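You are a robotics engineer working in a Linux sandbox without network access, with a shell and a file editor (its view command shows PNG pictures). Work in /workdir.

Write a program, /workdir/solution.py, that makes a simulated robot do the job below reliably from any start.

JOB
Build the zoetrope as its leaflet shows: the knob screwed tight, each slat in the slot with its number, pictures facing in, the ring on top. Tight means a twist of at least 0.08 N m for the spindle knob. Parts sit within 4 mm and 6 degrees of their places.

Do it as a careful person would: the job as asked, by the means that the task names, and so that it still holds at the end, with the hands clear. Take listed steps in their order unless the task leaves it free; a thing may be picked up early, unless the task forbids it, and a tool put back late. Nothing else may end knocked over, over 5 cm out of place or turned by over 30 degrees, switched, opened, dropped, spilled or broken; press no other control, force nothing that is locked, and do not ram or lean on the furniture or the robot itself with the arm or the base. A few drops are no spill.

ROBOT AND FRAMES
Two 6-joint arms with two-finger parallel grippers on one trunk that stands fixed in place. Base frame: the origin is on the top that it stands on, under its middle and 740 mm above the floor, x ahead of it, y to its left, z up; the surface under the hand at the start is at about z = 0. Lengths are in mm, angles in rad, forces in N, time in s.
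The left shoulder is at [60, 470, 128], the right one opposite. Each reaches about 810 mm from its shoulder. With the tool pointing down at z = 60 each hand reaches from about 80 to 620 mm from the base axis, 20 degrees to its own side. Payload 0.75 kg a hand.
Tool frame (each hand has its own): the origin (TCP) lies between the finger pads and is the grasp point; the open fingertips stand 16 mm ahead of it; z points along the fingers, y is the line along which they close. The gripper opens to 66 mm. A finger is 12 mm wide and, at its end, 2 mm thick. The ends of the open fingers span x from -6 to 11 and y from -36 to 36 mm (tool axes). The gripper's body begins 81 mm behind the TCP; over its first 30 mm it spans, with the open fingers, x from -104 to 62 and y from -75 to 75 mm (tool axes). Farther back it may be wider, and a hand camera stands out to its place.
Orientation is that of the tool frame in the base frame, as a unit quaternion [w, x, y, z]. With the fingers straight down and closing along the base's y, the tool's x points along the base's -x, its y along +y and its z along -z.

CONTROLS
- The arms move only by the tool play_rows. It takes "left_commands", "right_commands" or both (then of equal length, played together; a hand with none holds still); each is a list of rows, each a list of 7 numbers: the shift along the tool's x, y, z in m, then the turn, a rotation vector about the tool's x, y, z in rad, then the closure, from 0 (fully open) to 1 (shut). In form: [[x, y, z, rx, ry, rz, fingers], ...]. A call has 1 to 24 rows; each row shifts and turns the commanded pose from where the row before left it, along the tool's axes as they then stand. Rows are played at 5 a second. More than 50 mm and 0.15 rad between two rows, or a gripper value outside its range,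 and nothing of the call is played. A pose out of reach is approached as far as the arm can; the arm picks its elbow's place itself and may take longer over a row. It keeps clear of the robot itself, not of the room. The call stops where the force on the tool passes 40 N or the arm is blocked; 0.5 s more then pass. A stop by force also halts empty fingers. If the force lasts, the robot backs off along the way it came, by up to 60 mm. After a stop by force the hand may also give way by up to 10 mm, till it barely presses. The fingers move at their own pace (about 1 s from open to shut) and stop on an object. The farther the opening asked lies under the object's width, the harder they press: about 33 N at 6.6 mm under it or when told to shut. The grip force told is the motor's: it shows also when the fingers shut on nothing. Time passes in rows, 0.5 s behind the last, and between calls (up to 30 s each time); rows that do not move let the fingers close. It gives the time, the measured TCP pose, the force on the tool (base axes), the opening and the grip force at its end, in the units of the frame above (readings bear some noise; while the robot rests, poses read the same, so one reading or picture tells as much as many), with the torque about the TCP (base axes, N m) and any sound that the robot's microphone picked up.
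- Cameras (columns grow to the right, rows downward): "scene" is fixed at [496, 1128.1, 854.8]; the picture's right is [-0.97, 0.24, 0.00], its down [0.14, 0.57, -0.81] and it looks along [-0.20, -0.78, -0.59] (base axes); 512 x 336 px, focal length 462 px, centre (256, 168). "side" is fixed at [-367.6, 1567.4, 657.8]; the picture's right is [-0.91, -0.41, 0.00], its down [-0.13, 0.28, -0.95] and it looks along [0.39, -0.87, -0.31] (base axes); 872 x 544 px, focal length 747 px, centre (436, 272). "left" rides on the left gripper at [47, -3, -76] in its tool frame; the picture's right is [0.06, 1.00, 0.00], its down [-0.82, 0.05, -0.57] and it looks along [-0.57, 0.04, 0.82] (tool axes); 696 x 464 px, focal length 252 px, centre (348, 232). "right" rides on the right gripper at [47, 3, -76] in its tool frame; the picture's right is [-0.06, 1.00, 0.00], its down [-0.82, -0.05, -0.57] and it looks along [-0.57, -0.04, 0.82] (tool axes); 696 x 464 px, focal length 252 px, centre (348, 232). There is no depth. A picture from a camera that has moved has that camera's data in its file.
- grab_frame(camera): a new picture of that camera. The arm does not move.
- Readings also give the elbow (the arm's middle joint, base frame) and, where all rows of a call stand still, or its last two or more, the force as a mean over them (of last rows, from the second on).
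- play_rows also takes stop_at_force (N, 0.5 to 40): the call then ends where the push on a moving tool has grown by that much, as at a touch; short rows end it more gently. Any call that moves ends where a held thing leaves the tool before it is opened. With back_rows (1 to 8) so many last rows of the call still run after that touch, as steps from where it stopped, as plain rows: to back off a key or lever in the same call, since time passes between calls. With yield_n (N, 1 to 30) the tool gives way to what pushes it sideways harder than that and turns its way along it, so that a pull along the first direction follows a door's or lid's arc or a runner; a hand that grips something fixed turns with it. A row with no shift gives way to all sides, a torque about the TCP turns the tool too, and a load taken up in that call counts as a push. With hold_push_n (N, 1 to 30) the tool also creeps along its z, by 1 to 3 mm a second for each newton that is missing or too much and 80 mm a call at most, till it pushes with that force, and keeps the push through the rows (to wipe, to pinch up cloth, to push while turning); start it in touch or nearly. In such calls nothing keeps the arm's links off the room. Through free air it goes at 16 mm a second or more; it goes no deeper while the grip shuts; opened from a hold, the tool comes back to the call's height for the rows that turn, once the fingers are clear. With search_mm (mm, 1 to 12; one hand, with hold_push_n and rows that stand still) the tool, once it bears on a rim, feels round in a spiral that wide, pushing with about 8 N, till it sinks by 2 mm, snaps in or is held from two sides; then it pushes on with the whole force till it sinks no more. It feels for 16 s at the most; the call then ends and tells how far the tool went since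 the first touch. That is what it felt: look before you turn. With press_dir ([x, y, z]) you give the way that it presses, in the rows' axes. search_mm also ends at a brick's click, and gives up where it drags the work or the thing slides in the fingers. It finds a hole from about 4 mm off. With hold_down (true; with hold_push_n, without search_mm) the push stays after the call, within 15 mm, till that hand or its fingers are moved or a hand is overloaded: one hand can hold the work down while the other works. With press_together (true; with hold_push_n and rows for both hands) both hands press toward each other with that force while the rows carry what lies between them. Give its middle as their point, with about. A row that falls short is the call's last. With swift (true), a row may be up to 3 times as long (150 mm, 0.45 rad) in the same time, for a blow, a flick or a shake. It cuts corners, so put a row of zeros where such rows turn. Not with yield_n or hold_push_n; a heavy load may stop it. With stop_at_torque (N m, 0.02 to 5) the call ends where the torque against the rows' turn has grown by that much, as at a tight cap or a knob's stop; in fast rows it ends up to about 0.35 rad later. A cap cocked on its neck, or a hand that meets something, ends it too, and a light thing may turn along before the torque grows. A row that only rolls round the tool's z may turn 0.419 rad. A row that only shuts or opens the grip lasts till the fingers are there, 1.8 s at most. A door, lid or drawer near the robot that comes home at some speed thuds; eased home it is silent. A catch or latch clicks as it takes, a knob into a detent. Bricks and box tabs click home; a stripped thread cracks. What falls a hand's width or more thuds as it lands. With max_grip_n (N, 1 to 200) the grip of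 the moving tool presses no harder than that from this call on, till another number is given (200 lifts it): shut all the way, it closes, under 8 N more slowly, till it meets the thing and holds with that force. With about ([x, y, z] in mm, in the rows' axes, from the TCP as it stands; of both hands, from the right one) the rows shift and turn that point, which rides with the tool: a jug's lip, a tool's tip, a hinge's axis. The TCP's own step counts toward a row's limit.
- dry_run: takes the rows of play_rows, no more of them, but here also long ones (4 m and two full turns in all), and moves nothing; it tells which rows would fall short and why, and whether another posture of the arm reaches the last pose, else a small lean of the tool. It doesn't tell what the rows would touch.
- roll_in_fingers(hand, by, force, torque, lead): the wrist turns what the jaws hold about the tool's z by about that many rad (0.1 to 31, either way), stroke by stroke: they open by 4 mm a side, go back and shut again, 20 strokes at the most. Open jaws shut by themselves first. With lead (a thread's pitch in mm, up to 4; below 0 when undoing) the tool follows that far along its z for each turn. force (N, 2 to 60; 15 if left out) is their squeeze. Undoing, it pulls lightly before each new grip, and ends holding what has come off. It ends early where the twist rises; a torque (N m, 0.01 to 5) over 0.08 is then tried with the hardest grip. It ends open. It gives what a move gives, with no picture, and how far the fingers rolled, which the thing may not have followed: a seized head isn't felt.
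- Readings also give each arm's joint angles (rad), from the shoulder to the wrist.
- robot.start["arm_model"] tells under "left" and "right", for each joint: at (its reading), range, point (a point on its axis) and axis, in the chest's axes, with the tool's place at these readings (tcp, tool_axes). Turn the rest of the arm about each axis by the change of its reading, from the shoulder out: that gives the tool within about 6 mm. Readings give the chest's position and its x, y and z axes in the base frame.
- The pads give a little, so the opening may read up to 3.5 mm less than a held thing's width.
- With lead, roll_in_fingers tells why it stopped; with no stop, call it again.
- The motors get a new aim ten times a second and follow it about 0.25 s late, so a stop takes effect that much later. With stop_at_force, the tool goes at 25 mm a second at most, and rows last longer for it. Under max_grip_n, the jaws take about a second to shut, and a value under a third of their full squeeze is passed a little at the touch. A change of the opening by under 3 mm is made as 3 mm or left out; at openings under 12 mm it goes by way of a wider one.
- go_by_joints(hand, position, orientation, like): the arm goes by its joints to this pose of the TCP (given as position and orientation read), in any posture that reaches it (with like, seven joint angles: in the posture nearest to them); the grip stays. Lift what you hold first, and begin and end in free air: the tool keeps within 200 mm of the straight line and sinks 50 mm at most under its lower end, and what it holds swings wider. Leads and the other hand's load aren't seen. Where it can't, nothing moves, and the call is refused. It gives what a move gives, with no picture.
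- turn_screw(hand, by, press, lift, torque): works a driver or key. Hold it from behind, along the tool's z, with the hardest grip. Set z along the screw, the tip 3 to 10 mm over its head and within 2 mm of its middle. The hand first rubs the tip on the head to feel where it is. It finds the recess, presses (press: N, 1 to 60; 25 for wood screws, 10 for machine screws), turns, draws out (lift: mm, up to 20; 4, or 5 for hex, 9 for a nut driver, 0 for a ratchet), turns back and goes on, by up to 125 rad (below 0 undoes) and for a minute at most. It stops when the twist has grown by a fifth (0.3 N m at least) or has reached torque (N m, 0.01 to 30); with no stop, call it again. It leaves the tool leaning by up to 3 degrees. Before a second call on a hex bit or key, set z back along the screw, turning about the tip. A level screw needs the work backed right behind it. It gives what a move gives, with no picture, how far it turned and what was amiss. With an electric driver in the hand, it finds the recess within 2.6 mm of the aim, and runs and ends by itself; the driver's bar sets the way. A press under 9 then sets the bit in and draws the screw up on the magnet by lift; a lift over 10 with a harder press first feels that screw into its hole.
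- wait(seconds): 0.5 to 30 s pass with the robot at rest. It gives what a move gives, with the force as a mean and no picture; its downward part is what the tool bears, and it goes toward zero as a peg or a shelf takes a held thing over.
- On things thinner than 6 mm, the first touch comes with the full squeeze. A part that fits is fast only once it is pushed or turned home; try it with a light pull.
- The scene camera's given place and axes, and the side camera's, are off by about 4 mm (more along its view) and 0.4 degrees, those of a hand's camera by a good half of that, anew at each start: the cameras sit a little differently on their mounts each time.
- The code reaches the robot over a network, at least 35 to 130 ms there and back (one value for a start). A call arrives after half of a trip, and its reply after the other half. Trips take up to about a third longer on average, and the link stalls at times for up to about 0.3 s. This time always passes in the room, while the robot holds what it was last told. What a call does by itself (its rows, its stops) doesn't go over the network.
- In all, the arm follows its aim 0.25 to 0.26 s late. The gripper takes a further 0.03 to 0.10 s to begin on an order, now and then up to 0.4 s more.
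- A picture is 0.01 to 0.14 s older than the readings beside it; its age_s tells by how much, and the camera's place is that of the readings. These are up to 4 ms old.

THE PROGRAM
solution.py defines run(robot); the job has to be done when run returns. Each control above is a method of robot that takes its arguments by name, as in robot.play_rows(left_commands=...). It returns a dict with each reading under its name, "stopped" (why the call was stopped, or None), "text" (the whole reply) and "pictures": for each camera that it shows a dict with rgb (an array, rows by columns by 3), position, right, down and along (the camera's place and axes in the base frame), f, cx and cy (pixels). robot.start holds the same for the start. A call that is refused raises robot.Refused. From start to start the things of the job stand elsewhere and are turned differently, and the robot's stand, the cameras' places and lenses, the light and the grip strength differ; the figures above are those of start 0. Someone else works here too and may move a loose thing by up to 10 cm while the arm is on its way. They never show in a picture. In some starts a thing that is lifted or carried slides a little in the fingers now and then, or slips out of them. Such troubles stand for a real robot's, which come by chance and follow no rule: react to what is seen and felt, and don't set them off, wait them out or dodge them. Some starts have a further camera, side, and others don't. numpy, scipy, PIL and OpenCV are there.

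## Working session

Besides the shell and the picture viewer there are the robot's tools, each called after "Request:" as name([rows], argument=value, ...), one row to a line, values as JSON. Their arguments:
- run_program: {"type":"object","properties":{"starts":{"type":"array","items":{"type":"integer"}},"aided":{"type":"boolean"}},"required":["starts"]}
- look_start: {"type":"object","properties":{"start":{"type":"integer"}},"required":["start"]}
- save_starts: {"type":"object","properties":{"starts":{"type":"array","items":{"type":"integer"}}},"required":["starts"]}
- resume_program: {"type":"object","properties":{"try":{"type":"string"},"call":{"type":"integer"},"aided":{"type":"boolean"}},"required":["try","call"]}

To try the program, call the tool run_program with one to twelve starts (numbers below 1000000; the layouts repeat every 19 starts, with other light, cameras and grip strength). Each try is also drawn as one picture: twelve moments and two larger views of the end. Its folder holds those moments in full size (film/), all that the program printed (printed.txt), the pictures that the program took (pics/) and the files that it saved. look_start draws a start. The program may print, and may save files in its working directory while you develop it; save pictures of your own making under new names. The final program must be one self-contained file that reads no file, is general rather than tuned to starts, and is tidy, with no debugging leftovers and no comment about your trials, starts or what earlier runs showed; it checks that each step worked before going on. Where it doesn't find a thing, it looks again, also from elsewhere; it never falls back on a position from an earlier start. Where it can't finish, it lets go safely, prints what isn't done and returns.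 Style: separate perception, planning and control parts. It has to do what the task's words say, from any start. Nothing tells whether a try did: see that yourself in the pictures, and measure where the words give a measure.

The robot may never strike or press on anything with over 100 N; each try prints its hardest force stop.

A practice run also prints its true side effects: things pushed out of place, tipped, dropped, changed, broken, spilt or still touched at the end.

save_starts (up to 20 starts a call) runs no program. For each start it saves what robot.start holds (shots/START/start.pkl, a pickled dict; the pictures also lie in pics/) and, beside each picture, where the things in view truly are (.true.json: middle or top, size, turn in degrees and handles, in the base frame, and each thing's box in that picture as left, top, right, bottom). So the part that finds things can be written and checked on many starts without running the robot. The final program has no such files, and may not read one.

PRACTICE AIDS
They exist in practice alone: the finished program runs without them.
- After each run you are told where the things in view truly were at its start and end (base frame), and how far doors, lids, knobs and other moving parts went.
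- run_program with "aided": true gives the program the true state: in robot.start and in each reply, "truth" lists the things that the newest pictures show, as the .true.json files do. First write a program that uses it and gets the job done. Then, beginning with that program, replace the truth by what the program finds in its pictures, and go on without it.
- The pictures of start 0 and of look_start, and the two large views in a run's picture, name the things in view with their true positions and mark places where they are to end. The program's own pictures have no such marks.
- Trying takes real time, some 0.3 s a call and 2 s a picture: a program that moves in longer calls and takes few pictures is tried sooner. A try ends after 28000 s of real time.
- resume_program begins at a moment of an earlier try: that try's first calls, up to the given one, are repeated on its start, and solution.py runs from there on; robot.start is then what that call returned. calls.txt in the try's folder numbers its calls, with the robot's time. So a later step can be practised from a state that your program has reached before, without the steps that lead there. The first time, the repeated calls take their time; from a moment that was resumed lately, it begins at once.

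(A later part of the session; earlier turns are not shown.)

```bash
cd /workdir && cat src/10_geometry* src/20_edges* src/25_shapes*
```

```text
"""Builds the zoetrope: bearing, disc, spacer and knob on the spindle, twelve slats, then the ring.

Lengths are in mm and angles in rad. A pose is a 4 x 4 matrix in the base frame. A twist is a
turn about a pose's own origin (three numbers, base axes) followed by a shift (three numbers).
"""
import copy
import functools
import itertools
import math
from collections import namedtuple

import cv2
import numpy as np
from scipy.optimize import linear_sum_assignment
from scipy.sparse.csgraph import dijkstra
from scipy.spatial import ConvexHull, cKDTree
from scipy.spatial.transform import Rotation

# ======================================================================================
# Geometry
# ======================================================================================

DEG = math.pi / 180
X, Y, Z = np.eye(3)
SIDES = ("left", "right")


class Trouble(Exception):
    """A step that did not work."""


def turn(vector):
    """Rotation matrix of a rotation vector."""
    return cv2.Rodrigues(np.array(vector, float))[0]


def turn_of(matrix):
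    """Rotation vector of a rotation matrix."""
    return Rotation.from_matrix(matrix).as_rotvec()


def unit(vector):
    vector = np.asarray(vector, float)
    return vector / np.maximum(np.linalg.norm(vector, axis=-1, keepdims=True), 1e-12)


def length(vector):
    return float(np.linalg.norm(vector))


def wrapped(angle, period=2 * math.pi):
    return (angle + period / 2) % period - period / 2


def heading(vector):
    return math.atan2(vector[1], vector[0])


def toward(angle):
    return np.array([math.cos(angle), math.sin(angle), 0.0])


def pose(position=(0, 0, 0), axes=None):
    result = np.eye(4)
    result[:3, 3] = position
    if axes is not None:
        result[:3, :3] = axes
    return result


def inverse(frame):
    return pose(-frame[:3, :3].T @ frame[:3, 3], frame[:3, :3].T)


def carry(frame, points):
    """Points given in a frame, expressed in the frame's parent."""
    return np.asarray(points, float) @ frame[:3, :3].T + frame[:3, 3]


def shifted(frame, shift):
    return pose(frame[:3, 3] + shift, frame[:3, :3])


def twisted(frame, twist):
    return pose(frame[:3, 3] + twist[3:], turn(twist[:3]) @ frame[:3, :3])


def twist_between(first, second):
    return np.r_[turn_of(second[:3, :3] @ first[:3, :3].T), second[:3, 3] - first[:3, 3]]


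def turned_about(point, vector):
    """The motion that turns everything about a point."""
    axes = turn(vector)
    return pose(point - axes @ point, axes)


def turn_onto(first, second):
    """The least rotation that takes one direction onto another."""
    axis = np.cross(first, second)
    return turn(unit(axis) * math.atan2(length(axis), float(np.dot(first, second))))


def tilt_of(frame):
    return math.acos(min(1.0, max(-1.0, frame[2, 2])))


def cross_matrix(v):
    return np.array([[0, -v[2], v[1]], [v[2], 0, -v[0]], [-v[1], v[0], 0]])


def tool_axes(yaw, lean=0.0, bank=0.0):
    """Fingers down with the camera looking toward the heading yaw; lean swings the fingers that way."""
    return turn(yaw * Z) @ turn(-lean * Y) @ turn(bank * X) @ np.diag([-1.0, 1.0, -1.0])


def spread(turns, shifts):
    """Covariance of a twist from its standard deviations."""
    return np.diag(np.r_[np.broadcast_to(turns, 3), np.broadcast_to(shifts, 3)] ** 2)


def spread_in(frame, turns, shifts, point):
    """Covariance of a twist at a point, from standard deviations about a frame's origin and along its axes."""
    move = np.block([[np.eye(3), np.zeros((3, 3))], [cross_matrix(frame[:3, 3] - point), np.eye(3)]])
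    move = move @ np.kron(np.eye(2), frame[:3, :3])
    return move @ spread(turns, shifts) @ move.T


class Chain:
    """An arm's six joints, taken from the robot's own model, and the errors that it may have."""

    USED = [0, 1, 3, 4, 5, 6]
    # Joint zeros, sag under gravity, tilts of the axes, shifts of the links, the camera's mount.
    ERRORS = np.r_[np.array([0.8, 0.8, 0.8, 2, 2, 2]) * DEG, np.full(6, 0.25 * DEG), np.full(18, 0.25 * DEG),
                   np.full(3, 2.0), np.full(15, 0.8), np.full(3, 0.25 * DEG), np.full(3, 2.5)]
    MOUNT = slice(48, 54)

    def __init__(self, model, chest):
        at = np.array(model["at"])[self.USED]
        self.limits = np.array(model["range"])[self.USED]
        self.points = carry(chest, np.array(model["point"])[self.USED])
        self.axes = unit(np.array(model["axis"])[self.USED]) @ chest[:3, :3].T
        self.home = chest @ pose(model["tcp"], Rotation.from_matrix(np.array(model["tool_axes"]).T).as_matrix())
        self.home, self.points, self.axes, _ = self.walk(-at)
        self.shoulder = self.points[1]
        upper = self.points[2] - self.shoulder
        self.upper, self.kink = length(upper), math.atan2(upper[0], upper[2])
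        self.fore = length(self.points[4] - self.points[2])
        self.hand = length(self.home[:3, 3] - self.points[4])

    def walk(self, joints, errors=None):
        """The tool's pose, and each joint's point, axis and link rotation."""
        frame, points, axes, links = np.eye(4), [], [], []
        for j in range(6):
            links.append(frame[:3, :3])
            if errors is not None:
                slip = turned_about(self.points[j], errors[12 + 3 * j:15 + 3 * j])
                frame = frame @ shifted(slip, errors[30 + 3 * j:33 + 3 * j])
            points.append(carry(frame, self.points[j]))
            axes.append(frame[:3, :3] @ self.axes[j])
            frame = frame @ turned_about(self.points[j], self.axes[j] * joints[j])
        return frame @ self.home, np.array(points), np.array(axes), links

    def forward(self, joints):
        return self.walk(joints)[0]

    def jacobian(self, joints, point):
        """Twist at a point per unit of each joint."""
        _, points, axes, _ = self.walk(joints)
        return np.r_[axes.T, np.cross(axes, point - points).T]

    def levers(self, joints):
        """The tool's ideal pose, and roughly how hard gravity pulls at each joint."""
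        ideal, points, axes, _ = self.walk(joints)
        arms = points - ideal[:3, 3]
        return ideal, (arms[:, 0] * axes[:, 1] - arms[:, 1] * axes[:, 0]) / np.array([500, 500, 500, 200, 200, 200])

    def distortion(self, joints, errors):
        """The motion from the tool's read pose to its true one."""
        ideal, lever = self.levers(joints)
        return self.walk(joints + errors[:6] + errors[6:12] * lever, errors)[0] @ inverse(ideal)

    def distortion_slopes(self, joints, errors):
        """The twist of that motion, at the origin, per unit of each error."""
        lever = self.levers(joints)[1]
        _, points, axes, links = self.walk(joints + errors[:6] + errors[6:12] * lever, errors)
        screws = np.r_[axes.T, np.cross(points, axes).T]
        tilts = [np.r_[link, cross_matrix(point) @ link] for link, point in zip(links, points)]
        shifts = [np.r_[np.zeros((3, 3)), link] for link in links]
        return np.hstack([screws, screws * lever] + tilts + shifts + [np.zeros((6, 6))])

    def solve(self, tool, margin=0.0):
        """Joint angles for a pose with the elbow up, or None where a joint is within margin of its end."""
        wrist = tool[:3, 3] - self.hand * tool[:3, 2] - self.shoulder
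        cosine = (wrist @ wrist - self.upper ** 2 - self.fore ** 2) / (2 * self.upper * self.fore)
        if abs(cosine) > 1 or math.acos(cosine) < 2 * margin:
            return None
        bend, yaw = math.acos(cosine), heading(wrist)
        lift = math.atan2(math.hypot(*wrist[:2]), wrist[2]) - self.kink
        lift -= math.atan2(self.fore * math.sin(bend), self.upper + self.fore * cosine)
        rest = (turn(yaw * Z) @ turn((lift + bend + self.kink) * Y)).T @ tool[:3, :3] @ self.home[:3, :3].T
        joints = np.array([yaw, lift, bend + self.kink, math.atan2(rest[1, 2], rest[0, 2]),
                           math.acos(min(1.0, rest[2, 2])), math.atan2(rest[2, 1], -rest[2, 0])])
        joints[[0, 3, 5]] *= np.sign(self.axes[[0, 3, 5], 2])
        if (joints < self.limits[:, 0] + margin).any() or (joints > self.limits[:, 1] - margin).any():
            return None
        return joints


# ======================================================================================
# Perception: pictures, and fitting a part's outline to their edges
# ======================================================================================

CAMERA = {"left": pose((47.05, -3, -76), turn((-0.4905, -0.4618, 1.4590))),
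          "right": pose((47.05, 3, -76), turn((-0.4688, -0.4971, 1.5748)))}

# Colour weights whose sum rises across an edge, from the inside of a thing to its outside.
ANY_STEP = np.zeros(3)
OUT_OF_DARK = np.full(3, 1 / 3)
OUT_OF_GREEN = np.array([1.0, -0.5, 0.0])
OUT_OF_RED = np.array([-0.25, 0.7, 0.0])
OUT_OF_BRASS = np.array([0.0, -0.25, 0.8])
OUT_OF_WOOD = np.array([-0.7, 0.0, 0.5])
OUT_OF_WHITE = np.array([0.0, -0.2, -0.6])

# For hue (degrees), saturation and value: where a colour begins, is full, is still full and ends.
ALL_HUES = (-62, -61, 301, 302)
TINTS = {"green": ((70, 90, 165, 185), (0.12, 0.24, 2, 3), (0.05, 0.12, 0.5, 0.65)),
         "red": ((-25, -12, 15, 23), (0.35, 0.5, 2, 3), (0.1, 0.2, 2, 3)),
         "brass": ((30, 37, 58, 70), (0.45, 0.65, 2, 3), (0.15, 0.3, 2, 3)),
         "wood": ((15, 25, 62, 75), (0.12, 0.24, 0.6, 0.7), (0.3, 0.45, 2, 3)),
         "white": (ALL_HUES, (-2, -1, 0.14, 0.26), (0.3, 1.0, 2, 3)),
         "dark": (ALL_HUES, (-2, -1, 2, 3), (-2, -1, 0.15, 0.6))}

Outline = namedtuple("Outline", "points tangents outward contrast weight")
Fit = namedtuple("Fit", "pose information gradient share count")


def edge(points, tangents, outward, contrast, weight=1.0, keep=slice(None)):
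    count = len(points)
    parts = [np.broadcast_to(part, (count, 3)) for part in (points, tangents, outward, contrast)]
    return Outline(*(part[keep] for part in parts + [np.full(count, weight)]))


def line_edge(first, second, outward, contrast, count, weight=1.0, inset=0.12):
    first, second = np.asarray(first, float), np.asarray(second, float)
    points = first + np.linspace(inset, 1 - inset, count)[:, None] * (second - first)
    return edge(points, unit(second - first), outward, contrast, weight)


def rim(count):
    angles = np.arange(count) * 2 * math.pi / count
    return np.c_[np.cos(angles), np.sin(angles), np.zeros(count)]


def circle_edge(radius, height, contrast, count, weight=1.0, eye=None, half=0):
    """A circle round the z axis; half is 1 for the part whose wall faces the eye and -1 for the rest."""
    radial = rim(count)
    keep = half * (radial @ eye - radius) > 0.08 * length(eye[:2]) if half else slice(None)
    return edge(radial * radius + height * Z, np.cross(Z, radial), radial, contrast, weight, keep)


def flank_edges(radius, low, high, contrast, count, eye, weight=1.0):
    """The two lines along which a cylinder's wall turns away from the eye."""
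    if length(eye[:2]) < 2 * radius:
        return []
    swing = math.acos(radius / length(eye[:2]))
    radials = [toward(heading(eye) + sign * swing) for sign in (1, -1)]
    return [line_edge(radius * r + low * Z, radius * r + high * Z, r, contrast, count, weight) for r in radials]


def inside_out(outline):
    return outline._replace(outward=-outline.outward)


def joined(edges):
    return Outline(*(np.concatenate(parts) for parts in zip(*edges)))


def placed(outline, frame):
    axes = frame[:3, :3].T
    return outline._replace(points=carry(frame, outline.points), tangents=outline.tangents @ axes,
                            outward=outline.outward @ axes)


class View:
    """One picture with its camera's pose, and a mask of what is known to be hidden in it."""

    def __init__(self, picture, camera):
        self.rgb = picture["rgb"].astype(np.float32)
        self.tints = {}
        self.focal = picture["f"]
        self.centre = np.array([picture["cx"], picture["cy"]]) - 0.5
        self.camera = camera
        self.hidden = np.zeros(self.rgb.shape[:2], np.uint8)

    @property
    def eye(self):
        return self.camera[:3, 3]

    def project(self, points):
        local = (np.asarray(points, float) - self.eye) @ self.camera[:3, :3]
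        return local[..., :2] / np.maximum(local[..., 2:], 1.0) * self.focal + self.centre

    def rays(self, pixels):
        flat = (np.asarray(pixels, float) - self.centre) / self.focal
        return np.concatenate([flat, np.ones(flat.shape[:-1] + (1,))], -1) @ self.camera[:3, :3].T

    def at_height(self, pixels, height):
        rays = self.rays(pixels)
        return self.eye + rays * (height - self.eye[2]) / np.minimum(rays[..., 2:], -1e-3)

    def sample(self, pixels, image=None):
        pixels = np.asarray(pixels, np.float32)
        return cv2.remap(self.rgb if image is None else image, pixels[..., 0], pixels[..., 1], cv2.INTER_CUBIC,
                         borderMode=cv2.BORDER_REPLICATE)

    def shows(self, pixels, border=4):
        rows, columns = self.hidden.shape
        inside = ((pixels > border) & (pixels < (columns - 1 - border, rows - 1 - border))).all(-1)
        spots = np.clip(np.round(pixels), 0, (columns - 1, rows - 1)).astype(int)
        return inside & (self.hidden[spots[..., 1], spots[..., 0]] == 0)

    def without(self, hulls, border=2):
        """The same view with the pictures of some convex bodies marked as hidden."""
        view = copy.copy(self)
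        view.hidden = self.hidden.copy()
        for corners in hulls:
            if ((corners - self.eye) @ self.camera[:3, 2]).max() > 5:
                hull = cv2.convexHull(np.round(np.clip(self.project(corners), -8000, 8000)).astype(np.int32))
                cv2.fillConvexPoly(view.hidden, hull, 1)
                cv2.polylines(view.hidden, [hull], True, 1, 2 * border)
        return view

    def tint(self, name):
        """How much each pixel is of this colour, from 0 to 1."""
        if name not in self.tints:
            hsv = cv2.cvtColor(cv2.GaussianBlur(self.rgb, (0, 0), 0.7) / 255, cv2.COLOR_RGB2HSV)
            hsv[..., 0] = (hsv[..., 0] + 60) % 360 - 60
            self.tints[name] = np.prod([np.interp(hsv[..., i], knees, (0, 1, 1, 0))
                                        for i, knees in enumerate(TINTS[name])], 0).astype(np.float32)
        return self.tints[name]

    def steps(self, pixels, normals, contrast, reach):
        """How far along its normal the best edge lies from each pixel, and how strong it is."""
        offsets = np.arange(-reach - 1.0, reach + 1.01, 0.5)
        profile = self.sample(pixels[:, None] + offsets[None, :, None] * normals[:, None])
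        change, offsets = profile[:, 2:] - profile[:, :-2], offsets[1:-1]
        strength = np.where(contrast.any(1)[:, None], np.einsum("nsc,nc->ns", change, contrast),
                            np.linalg.norm(change, axis=2) / 2)
        before, peak, after = strength[:, :-2], strength[:, 1:-1], strength[:, 2:]
        nearness = np.exp(-0.5 * (offsets[1:-1] / reach) ** 2)
        score = np.where((peak >= before) & (peak >= after), peak, 0)
        best = np.arange(len(pixels)), (score * nearness).argmax(1)
        bend = np.minimum(before[best] - 2 * peak[best] + after[best], -1e-6)
        return offsets[1:-1][best[1]] + np.clip(0.25 * (before[best] - after[best]) / bend, -0.5, 0.5), score[best]


def edge_terms(view, outline, origin, reach, floor=5.0):
    """For a placed outline: each visible point's gap to the picture's edge, its slope by a twist, its weight."""
    outline = Outline(*(part[view.shows(view.project(outline.points))] for part in outline))
    if not len(outline.points):
        return np.zeros(0), np.zeros((0, 6)), np.zeros(0)
    pixels = view.project(outline.points)
    along = unit(view.project(outline.points + 0.1 * outline.tangents) - pixels)
    normals = np.c_[-along[:, 1], along[:, 0]]
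    normals *= np.where(((view.project(outline.points + 0.1 * outline.outward) - pixels) * normals).sum(1) < 0,
                        -1, 1)[:, None]
    gaps, strength = view.steps(pixels, normals, outline.contrast, reach)
    by_shift = np.stack([((view.project(outline.points + 0.01 * axis) - pixels) * normals).sum(1) * 100
                         for axis in (X, Y, Z)], 1)
    slopes = np.c_[np.cross(outline.points - origin, by_shift), by_shift]
    return gaps, slopes, outline.weight * np.clip(strength / floor - 1, 0, 1)


def fit_outline(views, shape, start, covariance, reaches=(3, 2, 1.5, 1.5), guess=None):
    """The pose near start at which shape(eye) lies best on the edges in the views."""
    prior, current = np.linalg.inv(covariance), start if guess is None else guess
    for reach in reaches:
        terms = [edge_terms(view, placed(shape(carry(inverse(current), view.eye)), current), current[:3, 3], reach)
                 for view in views]
        gaps, slopes, weights = (np.concatenate(parts) for parts in zip(*terms))
        away, step = twist_between(start, current), np.zeros(6)
        for scale in (reach, reach / 2, reach / 3, reach / 4):
            robust = weights / (1 + ((gaps - slopes @ step) / scale) ** 2) ** 2 / max(0.45, reach / 5) ** 2
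            information = slopes.T @ (slopes * robust[:, None])
            step = np.linalg.solve(information + prior, slopes.T @ (robust * gaps) - prior @ away)
        current = twisted(current, step)
    misfit = gaps - slopes @ step
    good = int(((np.abs(misfit) < 0.8) & (weights > 0)).sum())
    return Fit(current, information, slopes.T @ (robust * misfit), good / max(len(gaps), 1), good)


def best_fit(views, shape, start, covariance, guesses, reaches=(3, 2, 1.5, 1.5)):
    """The fit that explains the most edge, of those begun at these guesses; nearness to start breaks ties."""
    def merit(fit):
        away = twist_between(start, fit.pose)
        return fit.share * fit.count ** 0.25 - 0.004 * away @ np.linalg.solve(covariance, away)

    return max((fit_outline(views, shape, start, covariance, reaches, guess) for guess in guesses), key=merit)


def fit_points(view, points, pixels, start, covariance):
    """The pose near start at which a thing's points show at these pixels."""
    prior, current = np.linalg.inv(covariance), start
    for scale in (100, 30, 10, 3, 2, 2):
        world = carry(current, points)
        seen = view.project(world)
        by_shift = np.stack([(view.project(world + 0.01 * axis) - seen) * 100 for axis in (X, Y, Z)], 2)
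        slopes = np.concatenate([np.cross((world - current[:3, 3])[:, None], by_shift), by_shift], 2).reshape(-1, 6)
        weights = np.repeat(1 / (1 + ((pixels - seen) ** 2).sum(1) / scale ** 2), 2)
        pull = slopes.T @ (weights * (pixels - seen).ravel()) - prior @ twist_between(start, current)
        current = twisted(current, np.linalg.solve(slopes.T @ (slopes * weights[:, None]) + prior, pull))
    return current


def blobs(mask, least, most=10 ** 6):
    """The pixels (column, row) of each connected patch of a mask."""
    count, labels, stats, _ = cv2.connectedComponentsWithStats(mask.astype(np.uint8))
    for label in range(1, count):
        left, top, width, height, area = stats[label]
        if least <= area <= most:
            yield np.argwhere(labels[top:top + height, left:left + width] == label)[:, ::-1] + (left, top)


# ======================================================================================
# Perception: the parts and their outlines, each in its own frame (z up its axis from its underside)
# ======================================================================================

FOOT_RADIUS, FOOT_RIM, COLLAR_RADIUS, COLLAR_TOP = 61.6, 9.7, 12.4, 36.0
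SPINDLE_RADIUS, SPINDLE_TOP = 3.87, 95.0
DISC_RADIUS, RIM_INNER, RIM_TOP, HUB_RADIUS, HUB_TOP, BORE = 78.0, 60.15, 16.0, 11.85, 26.0, 4.3
SLOT_RADIUS, SLOT_LENGTH, SLOT_WIDTH = 68.15, 30.8, 3.5
SLAT_THICKNESS, SLAT_WIDTH, SLAT_HEIGHT, SLOT_DEPTH = 3.0, 30.0, 85.0, 11.5
RING_RADIUS, RING_INNER, RING_HEIGHT = 77.8, 60.9, 16.0
RACK_PITCH, RACK_BAR, BOARD_TOP = 54.0, 21.0, 9.0
BOARD_NEAR, BOARD_FAR, BOARD_HALF = -255.0, 25.0, 165.0     # from the middle of its row of slats
LEAFLET_HALF, LEAFLET_LEAN, LEAFLET_DEPTH, LEAFLET_HEIGHT = 210.0, 134.0, 193.0, 265.0
FINGER_TIP, PAD_MIDDLE, FULL_GAP = 16.0, 3.5, 66.0
NUMBERS = range(1, 13)
SEATS = {"foot": 0.0, "bearing": COLLAR_TOP, "disc": 48.0, "spacer": 74.0, "knob": 86.5, "ring": 125.0}
RACK_PLACES = [pose((0, (i - 2.5) * RACK_PITCH, BOARD_TOP)) for i in range(6)]

Tube = namedtuple("Tube", "radius height bore tint contrast")
TUBES = {"bearing": Tube(13.0, 12.0, BORE, "brass", OUT_OF_BRASS),
         "spacer": Tube(9.5, 12.0, BORE, "white", OUT_OF_WHITE),
         "knob": Tube(13.3, 17.0, 0.0, "red", OUT_OF_RED)}


def finger_outline(gap):
    edges = []
    for mirror in (np.array([1, 1, 1]), np.array([1, -1, 1])):
        for first, second, outward, count in (((12.9, 10.8, -4), (9, 1.6, 16), (1, 0.3, 0.3), 12),
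                                              ((9, 0, 16), (-0.96, 0, 16), (0, -1, 0.3), 8),
                                              ((-0.96, 0, 16), (-7.87, 1.8, -4), (-0.3, -1, 0), 12)):
            ends = [(np.array(end) + Y * gap / 2) * mirror for end in (first, second)]
            edges.append(line_edge(*ends, np.array(outward) * mirror, OUT_OF_DARK, count, inset=0.15))
    return joined(edges)


def finger_hulls(gap):
    """Two convex bodies for each finger that together cover its picture."""
    tip = [(9, 0, 16), (9, 1.6, 16), (-1, 0, 16), (-20, 4, -40), (20, 4, -40), (20, 27, -40), (-20, 27, -40)]
    root = [(24, 2, -42), (24, 30, -42), (-20, 2, -42), (20, 2, -66), (20, 30, -66), (-20, 2, -66)]
    return [(np.array(body) + Y * gap / 2) * (1, sign, 1) for sign in (1, -1) for body in (tip, root)]


def foot_base_outline(eye):
    return joined([circle_edge(FOOT_RADIUS, 0, OUT_OF_GREEN, 120, 0.5, eye, 1),
                   circle_edge(FOOT_RADIUS, FOOT_RIM, OUT_OF_GREEN, 120, 1.0, eye, -1)])


def spindle_outline(eye, bare_from):
    return joined(flank_edges(SPINDLE_RADIUS, bare_from + 3, SPINDLE_TOP - 8, ANY_STEP, 14, eye, 0.5)
                  + [circle_edge(SPINDLE_RADIUS - 1, SPINDLE_TOP, ANY_STEP, 12, 0.2, eye, -1)])


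def foot_outline(eye):
    return joined([foot_base_outline(eye), spindle_outline(eye, COLLAR_TOP),
                   circle_edge(COLLAR_RADIUS, COLLAR_TOP, ANY_STEP, 32, 0.7, eye, 1)])


def slot_frame(number):
    """A slot's mouth in the disc's frame (slot 12 lies along x): x outward, z up."""
    angle = -number * math.pi / 6
    return pose(SLOT_RADIUS * toward(angle) + RIM_TOP * Z, turn(angle * Z))


def slot_outline(number):
    half_x, half_y = X * SLOT_WIDTH / 2, Y * SLOT_LENGTH / 2
    edges = [line_edge(s * half_x - half_y, s * half_x + half_y, s * X, OUT_OF_DARK, 6) for s in (1, -1)]
    edges += [line_edge(s * half_y - half_x, s * half_y + half_x, s * Y, OUT_OF_DARK, 2, inset=0.4) for s in (1, -1)]
    return placed(joined(edges), slot_frame(number))


SLOT_OUTLINES = {number: slot_outline(number) for number in NUMBERS}


def disc_outline(eye, slots=NUMBERS, bare_hub=True):
    edges = [SLOT_OUTLINES[number] for number in slots]
    edges += [circle_edge(DISC_RADIUS, RIM_TOP, ANY_STEP, 96, 0.3), circle_edge(RIM_INNER, RIM_TOP, ANY_STEP, 72, 0.3)]
    if bare_hub:
        edges += [circle_edge(BORE, HUB_TOP, OUT_OF_DARK, 16), circle_edge(HUB_RADIUS, HUB_TOP, ANY_STEP, 24, 0.5)]
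    return joined(edges)


def tube_outline(eye, tube):
    """A short cylinder seen from anywhere, with a bore unless that is 0."""
    radius, height, bore, _, contrast = tube
    radial = rim(48)
    wall = (radial @ eye - radius) / length(eye)
    edges = flank_edges(radius, 0, height, contrast, 5, eye)
    for level, normal in ((0, -Z), (height, Z)):
        face = (eye - level * Z) @ normal > 0
        circle = (radial * radius + level * Z, np.cross(Z, radial))
        if face:
            edges.append(edge(*circle, radial, contrast, 1.0, wall < -0.03))
            if bore:
                edges.append(edge(*circle, radial, ANY_STEP, 0.5, wall > 0.15))
                edges.append(circle_edge(bore, level, OUT_OF_DARK, 16))
        else:
            edges.append(edge(*circle, normal, contrast, 0.5, wall > 0.1))
    return joined(edges)


def ring_outline(eye):
    return joined([circle_edge(RING_RADIUS, RING_HEIGHT, OUT_OF_RED, 120, 1.0, eye, -1),
                   circle_edge(RING_RADIUS + 1, 0, OUT_OF_RED, 120, 0.3, eye, 1),
                   inside_out(circle_edge(RING_INNER, RING_HEIGHT, OUT_OF_RED, 96, 0.5))])


def slat_outline(eye, low=0.0, high=SLAT_HEIGHT):
    """The silhouette of a slat between two heights; its picture faces along -x."""
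    half = np.array([SLAT_THICKNESS, SLAT_WIDTH, SLAT_HEIGHT]) / 2
    eye, edges = eye - half[2] * Z, []
    for along, (first, second) in enumerate(((1, 2), (0, 2), (0, 1))):
        for one, other in itertools.product((-1, 1), repeat=2):
            if (one * eye[first] > half[first]) != (other * eye[second] > half[second]):
                outward = one * np.eye(3)[first] + other * np.eye(3)[second]
                middle, reach = outward * half + half[2] * Z, np.eye(3)[along] * half
                edges.append(line_edge(middle - reach, middle + reach, outward, OUT_OF_DARK, (3, 10, 24)[along],
                                       inset=(0.3, 0.08, 0.02)[along]))
    outline = joined(edges)
    return Outline(*(part[np.abs(outline.points[:, 2] - (low + high) / 2) < (high - low) / 2 + 0.01] for part in outline))


def rack_outline(eye):
    return joined([placed(slat_outline(eye - place[:3, 3], RACK_BAR - BOARD_TOP + 2), place) for place in RACK_PLACES])


def drum(radius, low, high, count=16):
    return np.r_[rim(count) * radius + low * Z, rim(count) * radius + high * Z]


def box(xs, ys, zs):
    return np.array(list(itertools.product(xs, ys, zs)), float)


def bodies(name):
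    """The corners of convex bodies that together make up a thing; a number stands for that slat."""
    if name in TUBES:
        return [drum(TUBES[name].radius, 0, TUBES[name].height)]
    if name == "foot":
        return [drum(FOOT_RADIUS, 0, FOOT_RIM + 2), drum(COLLAR_RADIUS, 0, COLLAR_TOP, 8),
                drum(SPINDLE_RADIUS, 0, SPINDLE_TOP, 6)]
    if name == "disc":
        return [drum(DISC_RADIUS, 0, RIM_TOP, 24), drum(HUB_RADIUS, 0, HUB_TOP, 8)]
    if name == "ring":
        wall = box((RING_INNER, RING_RADIUS + 1), (-13, 13), (0, RING_HEIGHT))
        return [wall @ turn(step * 20 * DEG * Z) for step in range(18)]
    if name == "leaflet":
        return [np.array([(x, y, z) for y in (-LEAFLET_HALF, LEAFLET_HALF)
                          for x, z in ((0, 0), (LEAFLET_LEAN, LEAFLET_HEIGHT), (LEAFLET_DEPTH, 0))])]
    return [box((-SLAT_THICKNESS / 2, SLAT_THICKNESS / 2), (-SLAT_WIDTH / 2, SLAT_WIDTH / 2), (0, SLAT_HEIGHT))]


def board_outline(eye):
    """The near edge and the sides of a board's top."""
    corners = [(x, y, BOARD_TOP) for x, y in ((0, -BOARD_HALF), (BOARD_NEAR, -BOARD_HALF),
                                              (BOARD_NEAR, BOARD_HALF), (0, BOARD_HALF))]
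    return joined([line_edge(first, second, outward, OUT_OF_WOOD, 40, 0.3, 0.02)
                   for first, second, outward in zip(corners, corners[1:], (-Y, -X, Y))])
```

```bash
cd /workdir && cat src/30_find* src/35_read* src/40_filter* src/45_scene*
```

```text
# ======================================================================================
# Perception: finding the parts in a picture
# ======================================================================================

def slot_marks(view, height):
    """Dark dashes of a slot's size: their middles, their crosswise directions and their pixels."""
    grey = cv2.GaussianBlur(view.rgb.mean(2), (0, 0), 0.7)
    ground = cv2.morphologyEx(grey, cv2.MORPH_CLOSE, np.ones((17, 17), np.uint8))
    marks = []
    for darkness in (0.5, 0.62, 0.75):
        for pixels in blobs((grey < darkness * ground) & (ground > 70) & (view.hidden == 0), 12, 2500):
            flat = view.at_height(pixels, height)[:, :2]
            variances, directions = np.linalg.eigh(np.cov(flat.T))
            width, span = np.sqrt(12 * np.abs(variances))
            if 22 < span < 40 and width < 8 and all(length(flat.mean(0) - mark[0]) > 6 for mark in marks):
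                marks.append((flat.mean(0), directions[:, 0], pixels.mean(0)))
    return marks


def spot_disc(view, height):
    """A rough pose of the disc, up to a twelfth of a turn, with its slots' middles and their pixels."""
    marks = slot_marks(view, height + RIM_TOP)
    if len(marks) < 5:
        return None
    votes = np.array([middle + sign * SLOT_RADIUS * across for middle, across, _ in marks for sign in (1, -1)])
    near = np.linalg.norm(votes[:, None] - votes[None], axis=2) < 18
    agreed = np.nonzero(near[near.sum(1).argmax()])[0]
    if len(agreed) < 5:
        return None
    centre = votes[agreed].mean(0)
    angles = np.array([heading(marks[vote // 2][0] - centre) for vote in agreed])
    yaw = np.angle(np.exp(12j * angles).mean()) / 12
    points = np.array([slot_frame(-round((angle - yaw) / (30 * DEG)))[:3, 3] for angle in angles])
    return pose((*centre, height), turn(yaw * Z)), points, np.array([marks[vote // 2][2] for vote in agreed])


def tint_at(view, tint, points):
    """The tint at some points, and whether they are in sight."""
    pixels = view.project(points)
    seen = view.shows(pixels, 1)
    spots = np.round(pixels * seen[..., None]).astype(int)
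    return view.tint(tint)[spots[..., 1], spots[..., 0]] * seen, seen


def mean_tint(views, tint, points, frames, unseen):
    """For each of a thing's possible frames, the mean tint at its points; near unseen where few are in sight."""
    world = (np.asarray(points) @ frames[:, :3, :3].swapaxes(1, 2) + frames[:, None, :3, 3]).astype(np.float32)
    values, seen = (np.sum(part, (0, 2)) for part in zip(*(tint_at(view, tint, world) for view in views)))
    doubt = 0.25 * len(points)
    return (values + doubt * unseen) / (seen + doubt)


def frames_round(frame, xs, ys, yaws=(0.0,)):
    """A grid of frames, shifted and turned level from one."""
    shifts = np.array([(x, y, 0) for x in xs for y in ys])
    frames = np.array([np.tile(pose(frame[:3, 3], turn(yaw * Z) @ frame[:3, :3]), (len(shifts), 1, 1)) for yaw in yaws])
    frames[..., :3, 3] += shifts
    return frames.reshape(-1, 4, 4)


def scan(views, tint, inside, outside, frames, step, yaw_step=0.0):
    """The frame, refined between the given ones, at which a tint best fills a thing and stops at its border."""
    for scale in (0.4, 0.15, 0):
        scores = mean_tint(views, tint, inside, frames, 0.0) - mean_tint(views, tint, outside, frames, 0.5)
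        best, steps = frames[scores.argmax()], scale * np.arange(-3, 4)
        frames = frames_round(best, step * steps, step * steps, np.unique(yaw_step * steps))
    return best, float(scores.max())


def table_grid(height, step):
    return frames_round(pose(height * Z), np.arange(0, 720, step), np.arange(-620, 620, step))


def spot_foot(views):
    inside = np.r_[rim(12) * 50, rim(6) * 30] + FOOT_RIM * Z
    frame, score = scan(views, "green", inside, rim(16) * 78, table_grid(0, 14), 14)
    return frame if score > 0.3 else None


def spot_ring(views):
    outside = np.r_[rim(12) * 98, rim(8) * 42] + RING_HEIGHT / 2 * Z
    frame, score = scan(views, "red", rim(24) * 69 + RING_HEIGHT * Z, outside, table_grid(BOARD_TOP, 10), 10)
    return frame if score > 0.45 else None


def spot_board(views, sign):
    """The frame of the board to the left (sign 1) or right, at the middle of its row of slats."""
    def border(inset):
        half, near = BOARD_HALF - inset, BOARD_NEAR + inset
        return np.array([(near, y, BOARD_TOP) for y in np.linspace(-150, 150, 10)]
                        + [(x, y, BOARD_TOP) for x in np.linspace(-240, 0, 8) for y in (-half, half)])

    frames = frames_round(pose(), np.arange(300, 620, 10), sign * np.arange(120, 480, 10), np.arange(-16, 17, 4) * DEG)
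    frame, score = scan(views, "wood", np.r_[border(5), border(14)], np.r_[border(-5), border(-14)], frames, 10, 4 * DEG)
    return frame if score > 0.35 else None


def leaflet_points(across, up):
    """Points of the leaflet's front, in a frame at the middle of its lower edge; up runs from 0 to 1."""
    return np.array([(rise * LEAFLET_LEAN, y, rise * LEAFLET_HEIGHT) for y in across for rise in up])


def spot_leaflet(views):
    def border(inset):
        half = LEAFLET_HALF - inset
        return np.r_[leaflet_points(np.linspace(-190, 190, 12), [inset / LEAFLET_HEIGHT]),
                     leaflet_points((-half, half), np.linspace(0.05, 0.9, 7))]

    frames = frames_round(pose(), np.arange(380, 700, 10), np.arange(-200, 200, 10), np.arange(-12, 13, 4) * DEG)
    frame, score = scan(views, "white", border(9), border(-9), frames, 10, 4 * DEG)
    return frame if score > 0.1 else None


def spot_tubes(views, tube, floor, cell=2.0):
    """Places where a lone patch of a small part's colour and size shows, or its bore; the likeliest first."""
    def neighbours(image, distance):
        steps = np.round(rim(10)[:, :2] * distance / cell).astype(int)
        return np.sort([np.roll(image, step, (0, 1)) for step in steps], 0)

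    ground = np.stack(np.meshgrid(np.arange(-60, 760, cell), np.arange(-660, 660, cell), 0, indexing="ij"), -1)[:, :, 0]
    ground[..., 2] = floor(ground) + tube.height
    size, totals, weights = round(1.5 * tube.radius / cell) | 1, 0, 0.3
    for view in views:
        tint, seen = (image.astype(np.float32) for image in tint_at(view, tube.tint, ground))
        seen = cv2.blur(seen, (size, size))
        inner = cv2.blur(tint, (size, size)) / np.maximum(seen, 0.6)
        score = np.maximum(inner - neighbours(inner, 2 * tube.radius + 10)[-2], 0)
        if tube.bore:
            face = neighbours(tint, (tube.radius + tube.bore) / 2)[1]
            score += 2 * np.maximum(face - np.maximum(tint, neighbours(tint, tube.radius + 5)[6]), 0) * (seen > 0.9)
        weight = seen * np.minimum(1, (300 / np.linalg.norm(ground - view.eye, axis=2)) ** 3)
        totals += weight * cv2.GaussianBlur(cv2.dilate(score.astype(np.float32), np.ones((5, 5))), (0, 0), 1)
        weights += weight
    scores, places = totals / weights, []
    while scores.max() > 0.08 and len(places) < 8:
        best = np.unravel_index(scores.argmax(), scores.shape)
        places.append((ground[best] - tube.height * Z, float(scores[best])))
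        scores[np.linalg.norm(ground - ground[best], axis=2) < 25] = 0
    return places


def table_cast(view):
    """The factors that give the grey table its usual colour in this picture, or None where little of it shows."""
    ground = box(np.arange(0, 700, 12), np.arange(-500, 500, 12), [0])
    pixels = view.project(ground)
    pixels = np.round(pixels[view.shows(pixels) & (np.linalg.norm(ground - view.eye, axis=1) < 600)]).astype(int)
    seen = view.rgb[pixels[:, 1], pixels[:, 0]]
    grey = seen[(seen.min(1) > 0.72 * seen.max(1)) & (seen.max(1) > 60) & (seen.max(1) < 245)]
    return np.median((0.96, 1, 0.96) * grey[:, 1:2] / grey, 0) if len(grey) > 200 else None


def jogged(frame, step):
    """A frame and its level neighbours."""
    return [shifted(frame, shift) for shift in np.r_[[0 * Z], rim(6) * step]]


def tube_colour(view, tube, frame):
    """How much more a small part's tint shows on its upper side than round it."""
    lying = tilt_of(frame) > 45 * DEG
    if lying:
        inside = carry(frame, Z * np.linspace(0.2, 0.8, 4)[:, None] * tube.height) + tube.radius * unit(Z - frame[:3, 2] * frame[2, 2])
    else:
        inside = carry(frame, rim(12) * (tube.radius + tube.bore) / 2 + tube.height * Z)
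    outside = carry(frame, tube.height / 2 * Z) + rim(16) * (tube.radius + 9)
    (inner, inner_seen), (outer, outer_seen) = tint_at(view, tube.tint, inside), tint_at(view, tube.tint, outside)
    return np.median(inner[inner_seen]) - np.median(outer[outer_seen]) if inner_seen.any() and outer_seen.any() else 0


def fit_tube(view, tube, place):
    """How well a small part that stands or lies near a place on the floor explains the picture, and its frame."""
    starts = [(pose(place), spread(0.7 * DEG, (5, 5, 0.4)), 4)]
    for yaw in np.arange(0, 180, 30) * DEG:
        frame = pose(place + tube.radius * Z, turn(yaw * Z) @ turn(math.pi / 2 * Y)) @ pose(-tube.height / 2 * Z)
        starts.append((frame, spread(np.array([0.7, 0.7, 15]) * DEG, (5, 5, 0.4)), 5))
    fits = [best_fit([view], lambda eye: tube_outline(eye, tube), start, covariance, jogged(start, step), (5, 3, 2, 1.5))
            for start, covariance, step in starts]
    return max(((fit.share * min(1, fit.count / 20) * min(1, tube_colour(view, tube, fit.pose) / 0.12), fit.pose)
                for fit in fits), key=lambda option: option[0])


# ======================================================================================
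# Perception: reading the numbers on the slats and on the disc's dial
# ======================================================================================

# Pen strokes of the digits; each point is two hex figures, 0 to 8 across and 0 to 12 upward.
STROKES = ("4c 2b 19 06 13 21 40 61 73 86 79 6b 4c", "1a 4c 40,10 80", "19 2b 4c 6b 79 67 23 00 80",
           "0b 1c 4c 7b 79 57 46 65 83 61 40 21 02", "60 6c 03 83", "7c 0c 17 48 77 84 71 40 11 02",
           "6b 4c 1b 08 13 31 40 61 84 67 48 05", "0c 8c 45 30",
           "46 27 0a 1c 4c 7c 89 67 46 15 03 11 40 71 83 75 46", "11 40 61 84 89 6b 4c 1b 08 25 44 87")
DIAL_RADIUS, DIAL_FLOOR, DIAL_TYPE = 45.5, 7.0, 11.0
SLAT_NUMBER_HEIGHT, SLAT_TYPE = 69.0, 15.5


def number_image(number):
    """A number in ink on blank paper, 28 pixels tall on a sheet of 36 by 48."""
    image, figures = np.zeros((144, 192), np.float32), str(number)
    for place, figure in enumerate(figures):
        for stroke in STROKES[int(figure)].split(","):
            points = np.array([(int(x, 16) - 4, 6 - int(y, 16)) for x, y in stroke.split()])
            points = points * (8.3 - 0.8 * len(figures), 8) + (96 + 76 * (place - (len(figures) - 1) / 2), 72)
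            cv2.polylines(image, [points.astype(np.int32)], False, 1, 17)
    return cv2.GaussianBlur(cv2.resize(image, (48, 36), interpolation=cv2.INTER_AREA), (0, 0), 1.3)


NUMBER_IMAGES = {number: number_image(number) for number in NUMBERS}


def likeness(view, middle, right, up, height, numbers):
    """How well print of this height at this place matches each number; zeros where it is out of sight."""
    columns, rows = np.meshgrid(np.arange(-27.5, 28), np.arange(-22.5, 23))
    pixels = view.project(middle + (columns[..., None] * right - rows[..., None] * up) * height / 28)
    if view.shows(pixels).mean() < 0.9:
        return np.zeros(len(numbers))
    ink = -view.sample(pixels).mean(2)
    return np.array([cv2.matchTemplate(ink, NUMBER_IMAGES[n], cv2.TM_CCOEFF_NORMED).max() for n in numbers])


def read_slat(view, slat):
    """How well a slat's face matches each of the twelve numbers."""
    middle = carry(slat, (-SLAT_THICKNESS / 2, 0, SLAT_NUMBER_HEIGHT))
    return likeness(view, middle, -slat[:3, 1], slat[:3, 2], SLAT_TYPE, NUMBERS)


def read_dial(view, disc):
    """The disc's frame turned by whole slots till its numbers match, or None where the reading is unsure."""
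    frames = [disc @ pose(axes=turn(step * 30 * DEG * Z)) for step in range(12)]
    scores = np.array([sum(max(0.0, likeness(view, carry(frame, DIAL_RADIUS * toward(-n * 30 * DEG) + DIAL_FLOOR * Z),
                                             -frame[:3, 1], frame[:3, 0], DIAL_TYPE, [n])[0] - 0.4) for n in NUMBERS)
                       for frame in frames])
    second, best = np.sort(scores)[-2:]
    return frames[scores.argmax()] if best > 1.5 * second + 0.4 else None


# ======================================================================================
# Perception: calibrating the arms against the things that their cameras see
# ======================================================================================

class Calibration:
    """A Kalman filter over both arms' errors and the poses of the landmarks (the foot and the disc)."""

    PICTURE_NOISE = spread(0.06 * DEG, 0.15)

    def __init__(self, chains):
        self.chains = chains
        size = len(Chain.ERRORS)
        self.block = {"left": slice(0, size), "right": slice(size, 2 * size),
                      "foot": slice(2 * size, 2 * size + 6), "disc": slice(2 * size + 6, 2 * size + 12)}
        self.errors = {side: np.zeros(size) for side in SIDES}
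        self.landmarks, self.misfit = {}, 0.0
        self.covariance = np.diag(np.r_[Chain.ERRORS, Chain.ERRORS, np.ones(12)] ** 2)

    def mount(self, side):
        """The camera's pose in its tool's frame."""
        return twisted(CAMERA[side], self.errors[side][Chain.MOUNT])

    def true_tool(self, side, joints, read):
        return self.chains[side].distortion(joints, self.errors[side]) @ read

    def joints_for(self, side, tool, margin=0.0):
        """The joint readings at which the tool truly is at this pose, or None."""
        chain, read = self.chains[side], tool
        for _ in range(3):
            joints = chain.solve(read)
            if joints is None:
                return None
            read = inverse(chain.distortion(joints, self.errors[side])) @ tool
        return chain.solve(read, margin)

    def refresh(self, view):
        """Gives a hand's view the poses that follow from the present estimate."""
        view.tool = self.true_tool(view.side, view.joints, view.read)
        view.camera = view.tool @ self.mount(view.side)
        return view

    def set_landmark(self, name, frame, covariance):
        block = self.block[name]
        self.landmarks[name] = frame
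        self.covariance[block, :] = self.covariance[:, block] = 0
        self.covariance[block, block] = covariance

    def loosen(self, name, covariance):
        self.covariance[self.block[name], self.block[name]] += covariance

    def distrust(self, side):
        self.covariance[self.block[side], self.block[side]] += np.diag(Chain.ERRORS ** 2) / 4

    def sensitivity(self, view, point, name=None):
        """How the apparent pose of a thing at this point changes with the state, and the picture's own noise."""
        def moved_to_point(origin):
            return np.block([[np.eye(3), np.zeros((3, 3))], [cross_matrix(origin - point), np.eye(3)]])

        arm = self.chains[view.side].distortion_slopes(view.joints, self.errors[view.side])
        arm = moved_to_point(np.zeros(3)) @ arm
        from_eye = moved_to_point(view.eye)
        arm[:, Chain.MOUNT] = from_eye @ np.kron(np.eye(2), view.tool[:3, :3])
        slopes = np.zeros((6, len(self.covariance)))
        slopes[:, self.block[view.side]] = -arm
        if name:
            slopes[:, self.block[name]] = np.eye(6)
        return slopes, from_eye @ self.PICTURE_NOISE @ from_eye.T

    def doubt(self, view, point, name=None):
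        """Covariance of the pose at which a thing appears in a view."""
        slopes, noise = self.sensitivity(view, point, name)
        return slopes @ self.covariance @ slopes.T + noise

    def observe(self, view, name, fit):
        """Learns from a landmark's fit. False where it disagrees too much with what is known."""
        slopes, noise = self.sensitivity(view, fit.pose[:3, 3], name)
        noise = noise + 0.002 * slopes @ self.covariance @ slopes.T
        return self.update(fit, twist_between(self.landmarks[name], fit.pose), slopes, noise)

    def observe_fingers(self, side, fit):
        """Learns the mount from a fit of the fingers, made in the tool's frame."""
        slopes = np.zeros((6, len(self.covariance)))
        slopes[:, self.block[side]][:, Chain.MOUNT] = -np.block(
            [[np.eye(3), np.zeros((3, 3))], [cross_matrix(self.mount(side)[:3, 3]), np.eye(3)]])
        return self.update(fit, twist_between(np.eye(4), fit.pose), slopes, spread(1 * DEG, 0.3))

    def update(self, fit, surprise, slopes, noise):
        values, vectors = np.linalg.eigh(fit.information)
        known = values > 1e-6
        root = (vectors[:, known] * np.sqrt(values[known])).T
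        surprise = root @ surprise + vectors[:, known].T @ fit.gradient / np.sqrt(values[known])
        slopes = root @ slopes
        variance = slopes @ self.covariance @ slopes.T + root @ noise @ root.T + np.eye(len(root))
        self.misfit = float(surprise @ np.linalg.solve(variance, surprise))
        if self.misfit > 60:
            return False
        gain = np.linalg.solve(variance * max(1.0, self.misfit / 15), slopes @ self.covariance).T
        change = gain @ surprise
        self.covariance = self.covariance - gain @ slopes @ self.covariance
        self.covariance = (self.covariance + self.covariance.T) / 2
        for side in SIDES:
            self.errors[side] = self.errors[side] + change[self.block[side]]
        for name, frame in self.landmarks.items():
            self.landmarks[name] = twisted(frame, change[self.block[name]])
        return True


# ======================================================================================
# Perception: what is known of the table
# ======================================================================================

class Scene:
    """Where each thing is, and how far the zoetrope is built. Slats go by their numbers."""

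    def __init__(self, calibration):
        self.landmarks = calibration.landmarks
        self.places = {}            # things that lie or stand loose
        self.hints = {}             # where a thing that is not yet found may be
        self.boards = {}
        self.mounted = ["foot"]     # in the order of building

    @property
    def base(self):
        """The landmark that tells where the spindle is."""
        return "disc" if "disc" in self.mounted else "foot"

    @property
    def axis(self):
        return self.landmarks[self.base][:3, 3] * (1, 1, 0)

    def seat(self, name):
        """Where a part belongs."""
        if name in NUMBERS:
            return self.landmarks["disc"] @ slot_frame(name) @ pose(-SLOT_DEPTH * Z)
        return pose(self.axis + SEATS[name] * Z)

    def frame(self, name):
        """Where a thing is, or None."""
        if name in self.mounted and name != self.base:
            return self.seat(name)
        return self.landmarks.get(name, self.places.get(name))

    def forget(self, name):
        """Drops a loose thing's place, keeping it as a hint."""
        frame = self.landmarks.pop(name, self.places.pop(name, None))
        if frame is not None:
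            self.hints[name] = [frame[:3, 3]]

    def things(self, but=()):
        frames = {name: self.frame(name) for name in [*self.mounted, *self.landmarks, *self.places] if name not in but}
        return {name: frame for name, frame in frames.items() if frame is not None}

    def hulls(self, but=()):
        return [carry(frame, body) for name, frame in self.things(but).items() for body in bodies(name)]

    def floor(self, points, skirt=0.0):
        """The height of the table or board under some points; skirt widens the boards."""
        height = np.zeros(np.shape(points)[:-1])
        for board in self.boards.values():
            x, y, _ = np.moveaxis(carry(inverse(board), points), -1, 0)
            over = (x > BOARD_NEAR - skirt) & (x < BOARD_FAR + skirt) & (np.abs(y) < BOARD_HALF + skirt)
            height = np.maximum(height, BOARD_TOP * over)
        return height

    def shape(self, name):
        """The outline that a thing shows as the building stands."""
        if name in TUBES:
            return lambda eye: tube_outline(eye, TUBES[name])
        if name == "foot" and "bearing" in self.mounted:
            return lambda eye: joined([foot_base_outline(eye), spindle_outline(eye, SEATS["disc"])])
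        if name == "disc":
            slots = [number for number in NUMBERS if number not in self.mounted]
            return lambda eye: disc_outline(eye, slots, name not in self.mounted)
        return {"foot": foot_outline, "ring": ring_outline}.get(name, lambda eye: slat_outline(eye, 14))
```

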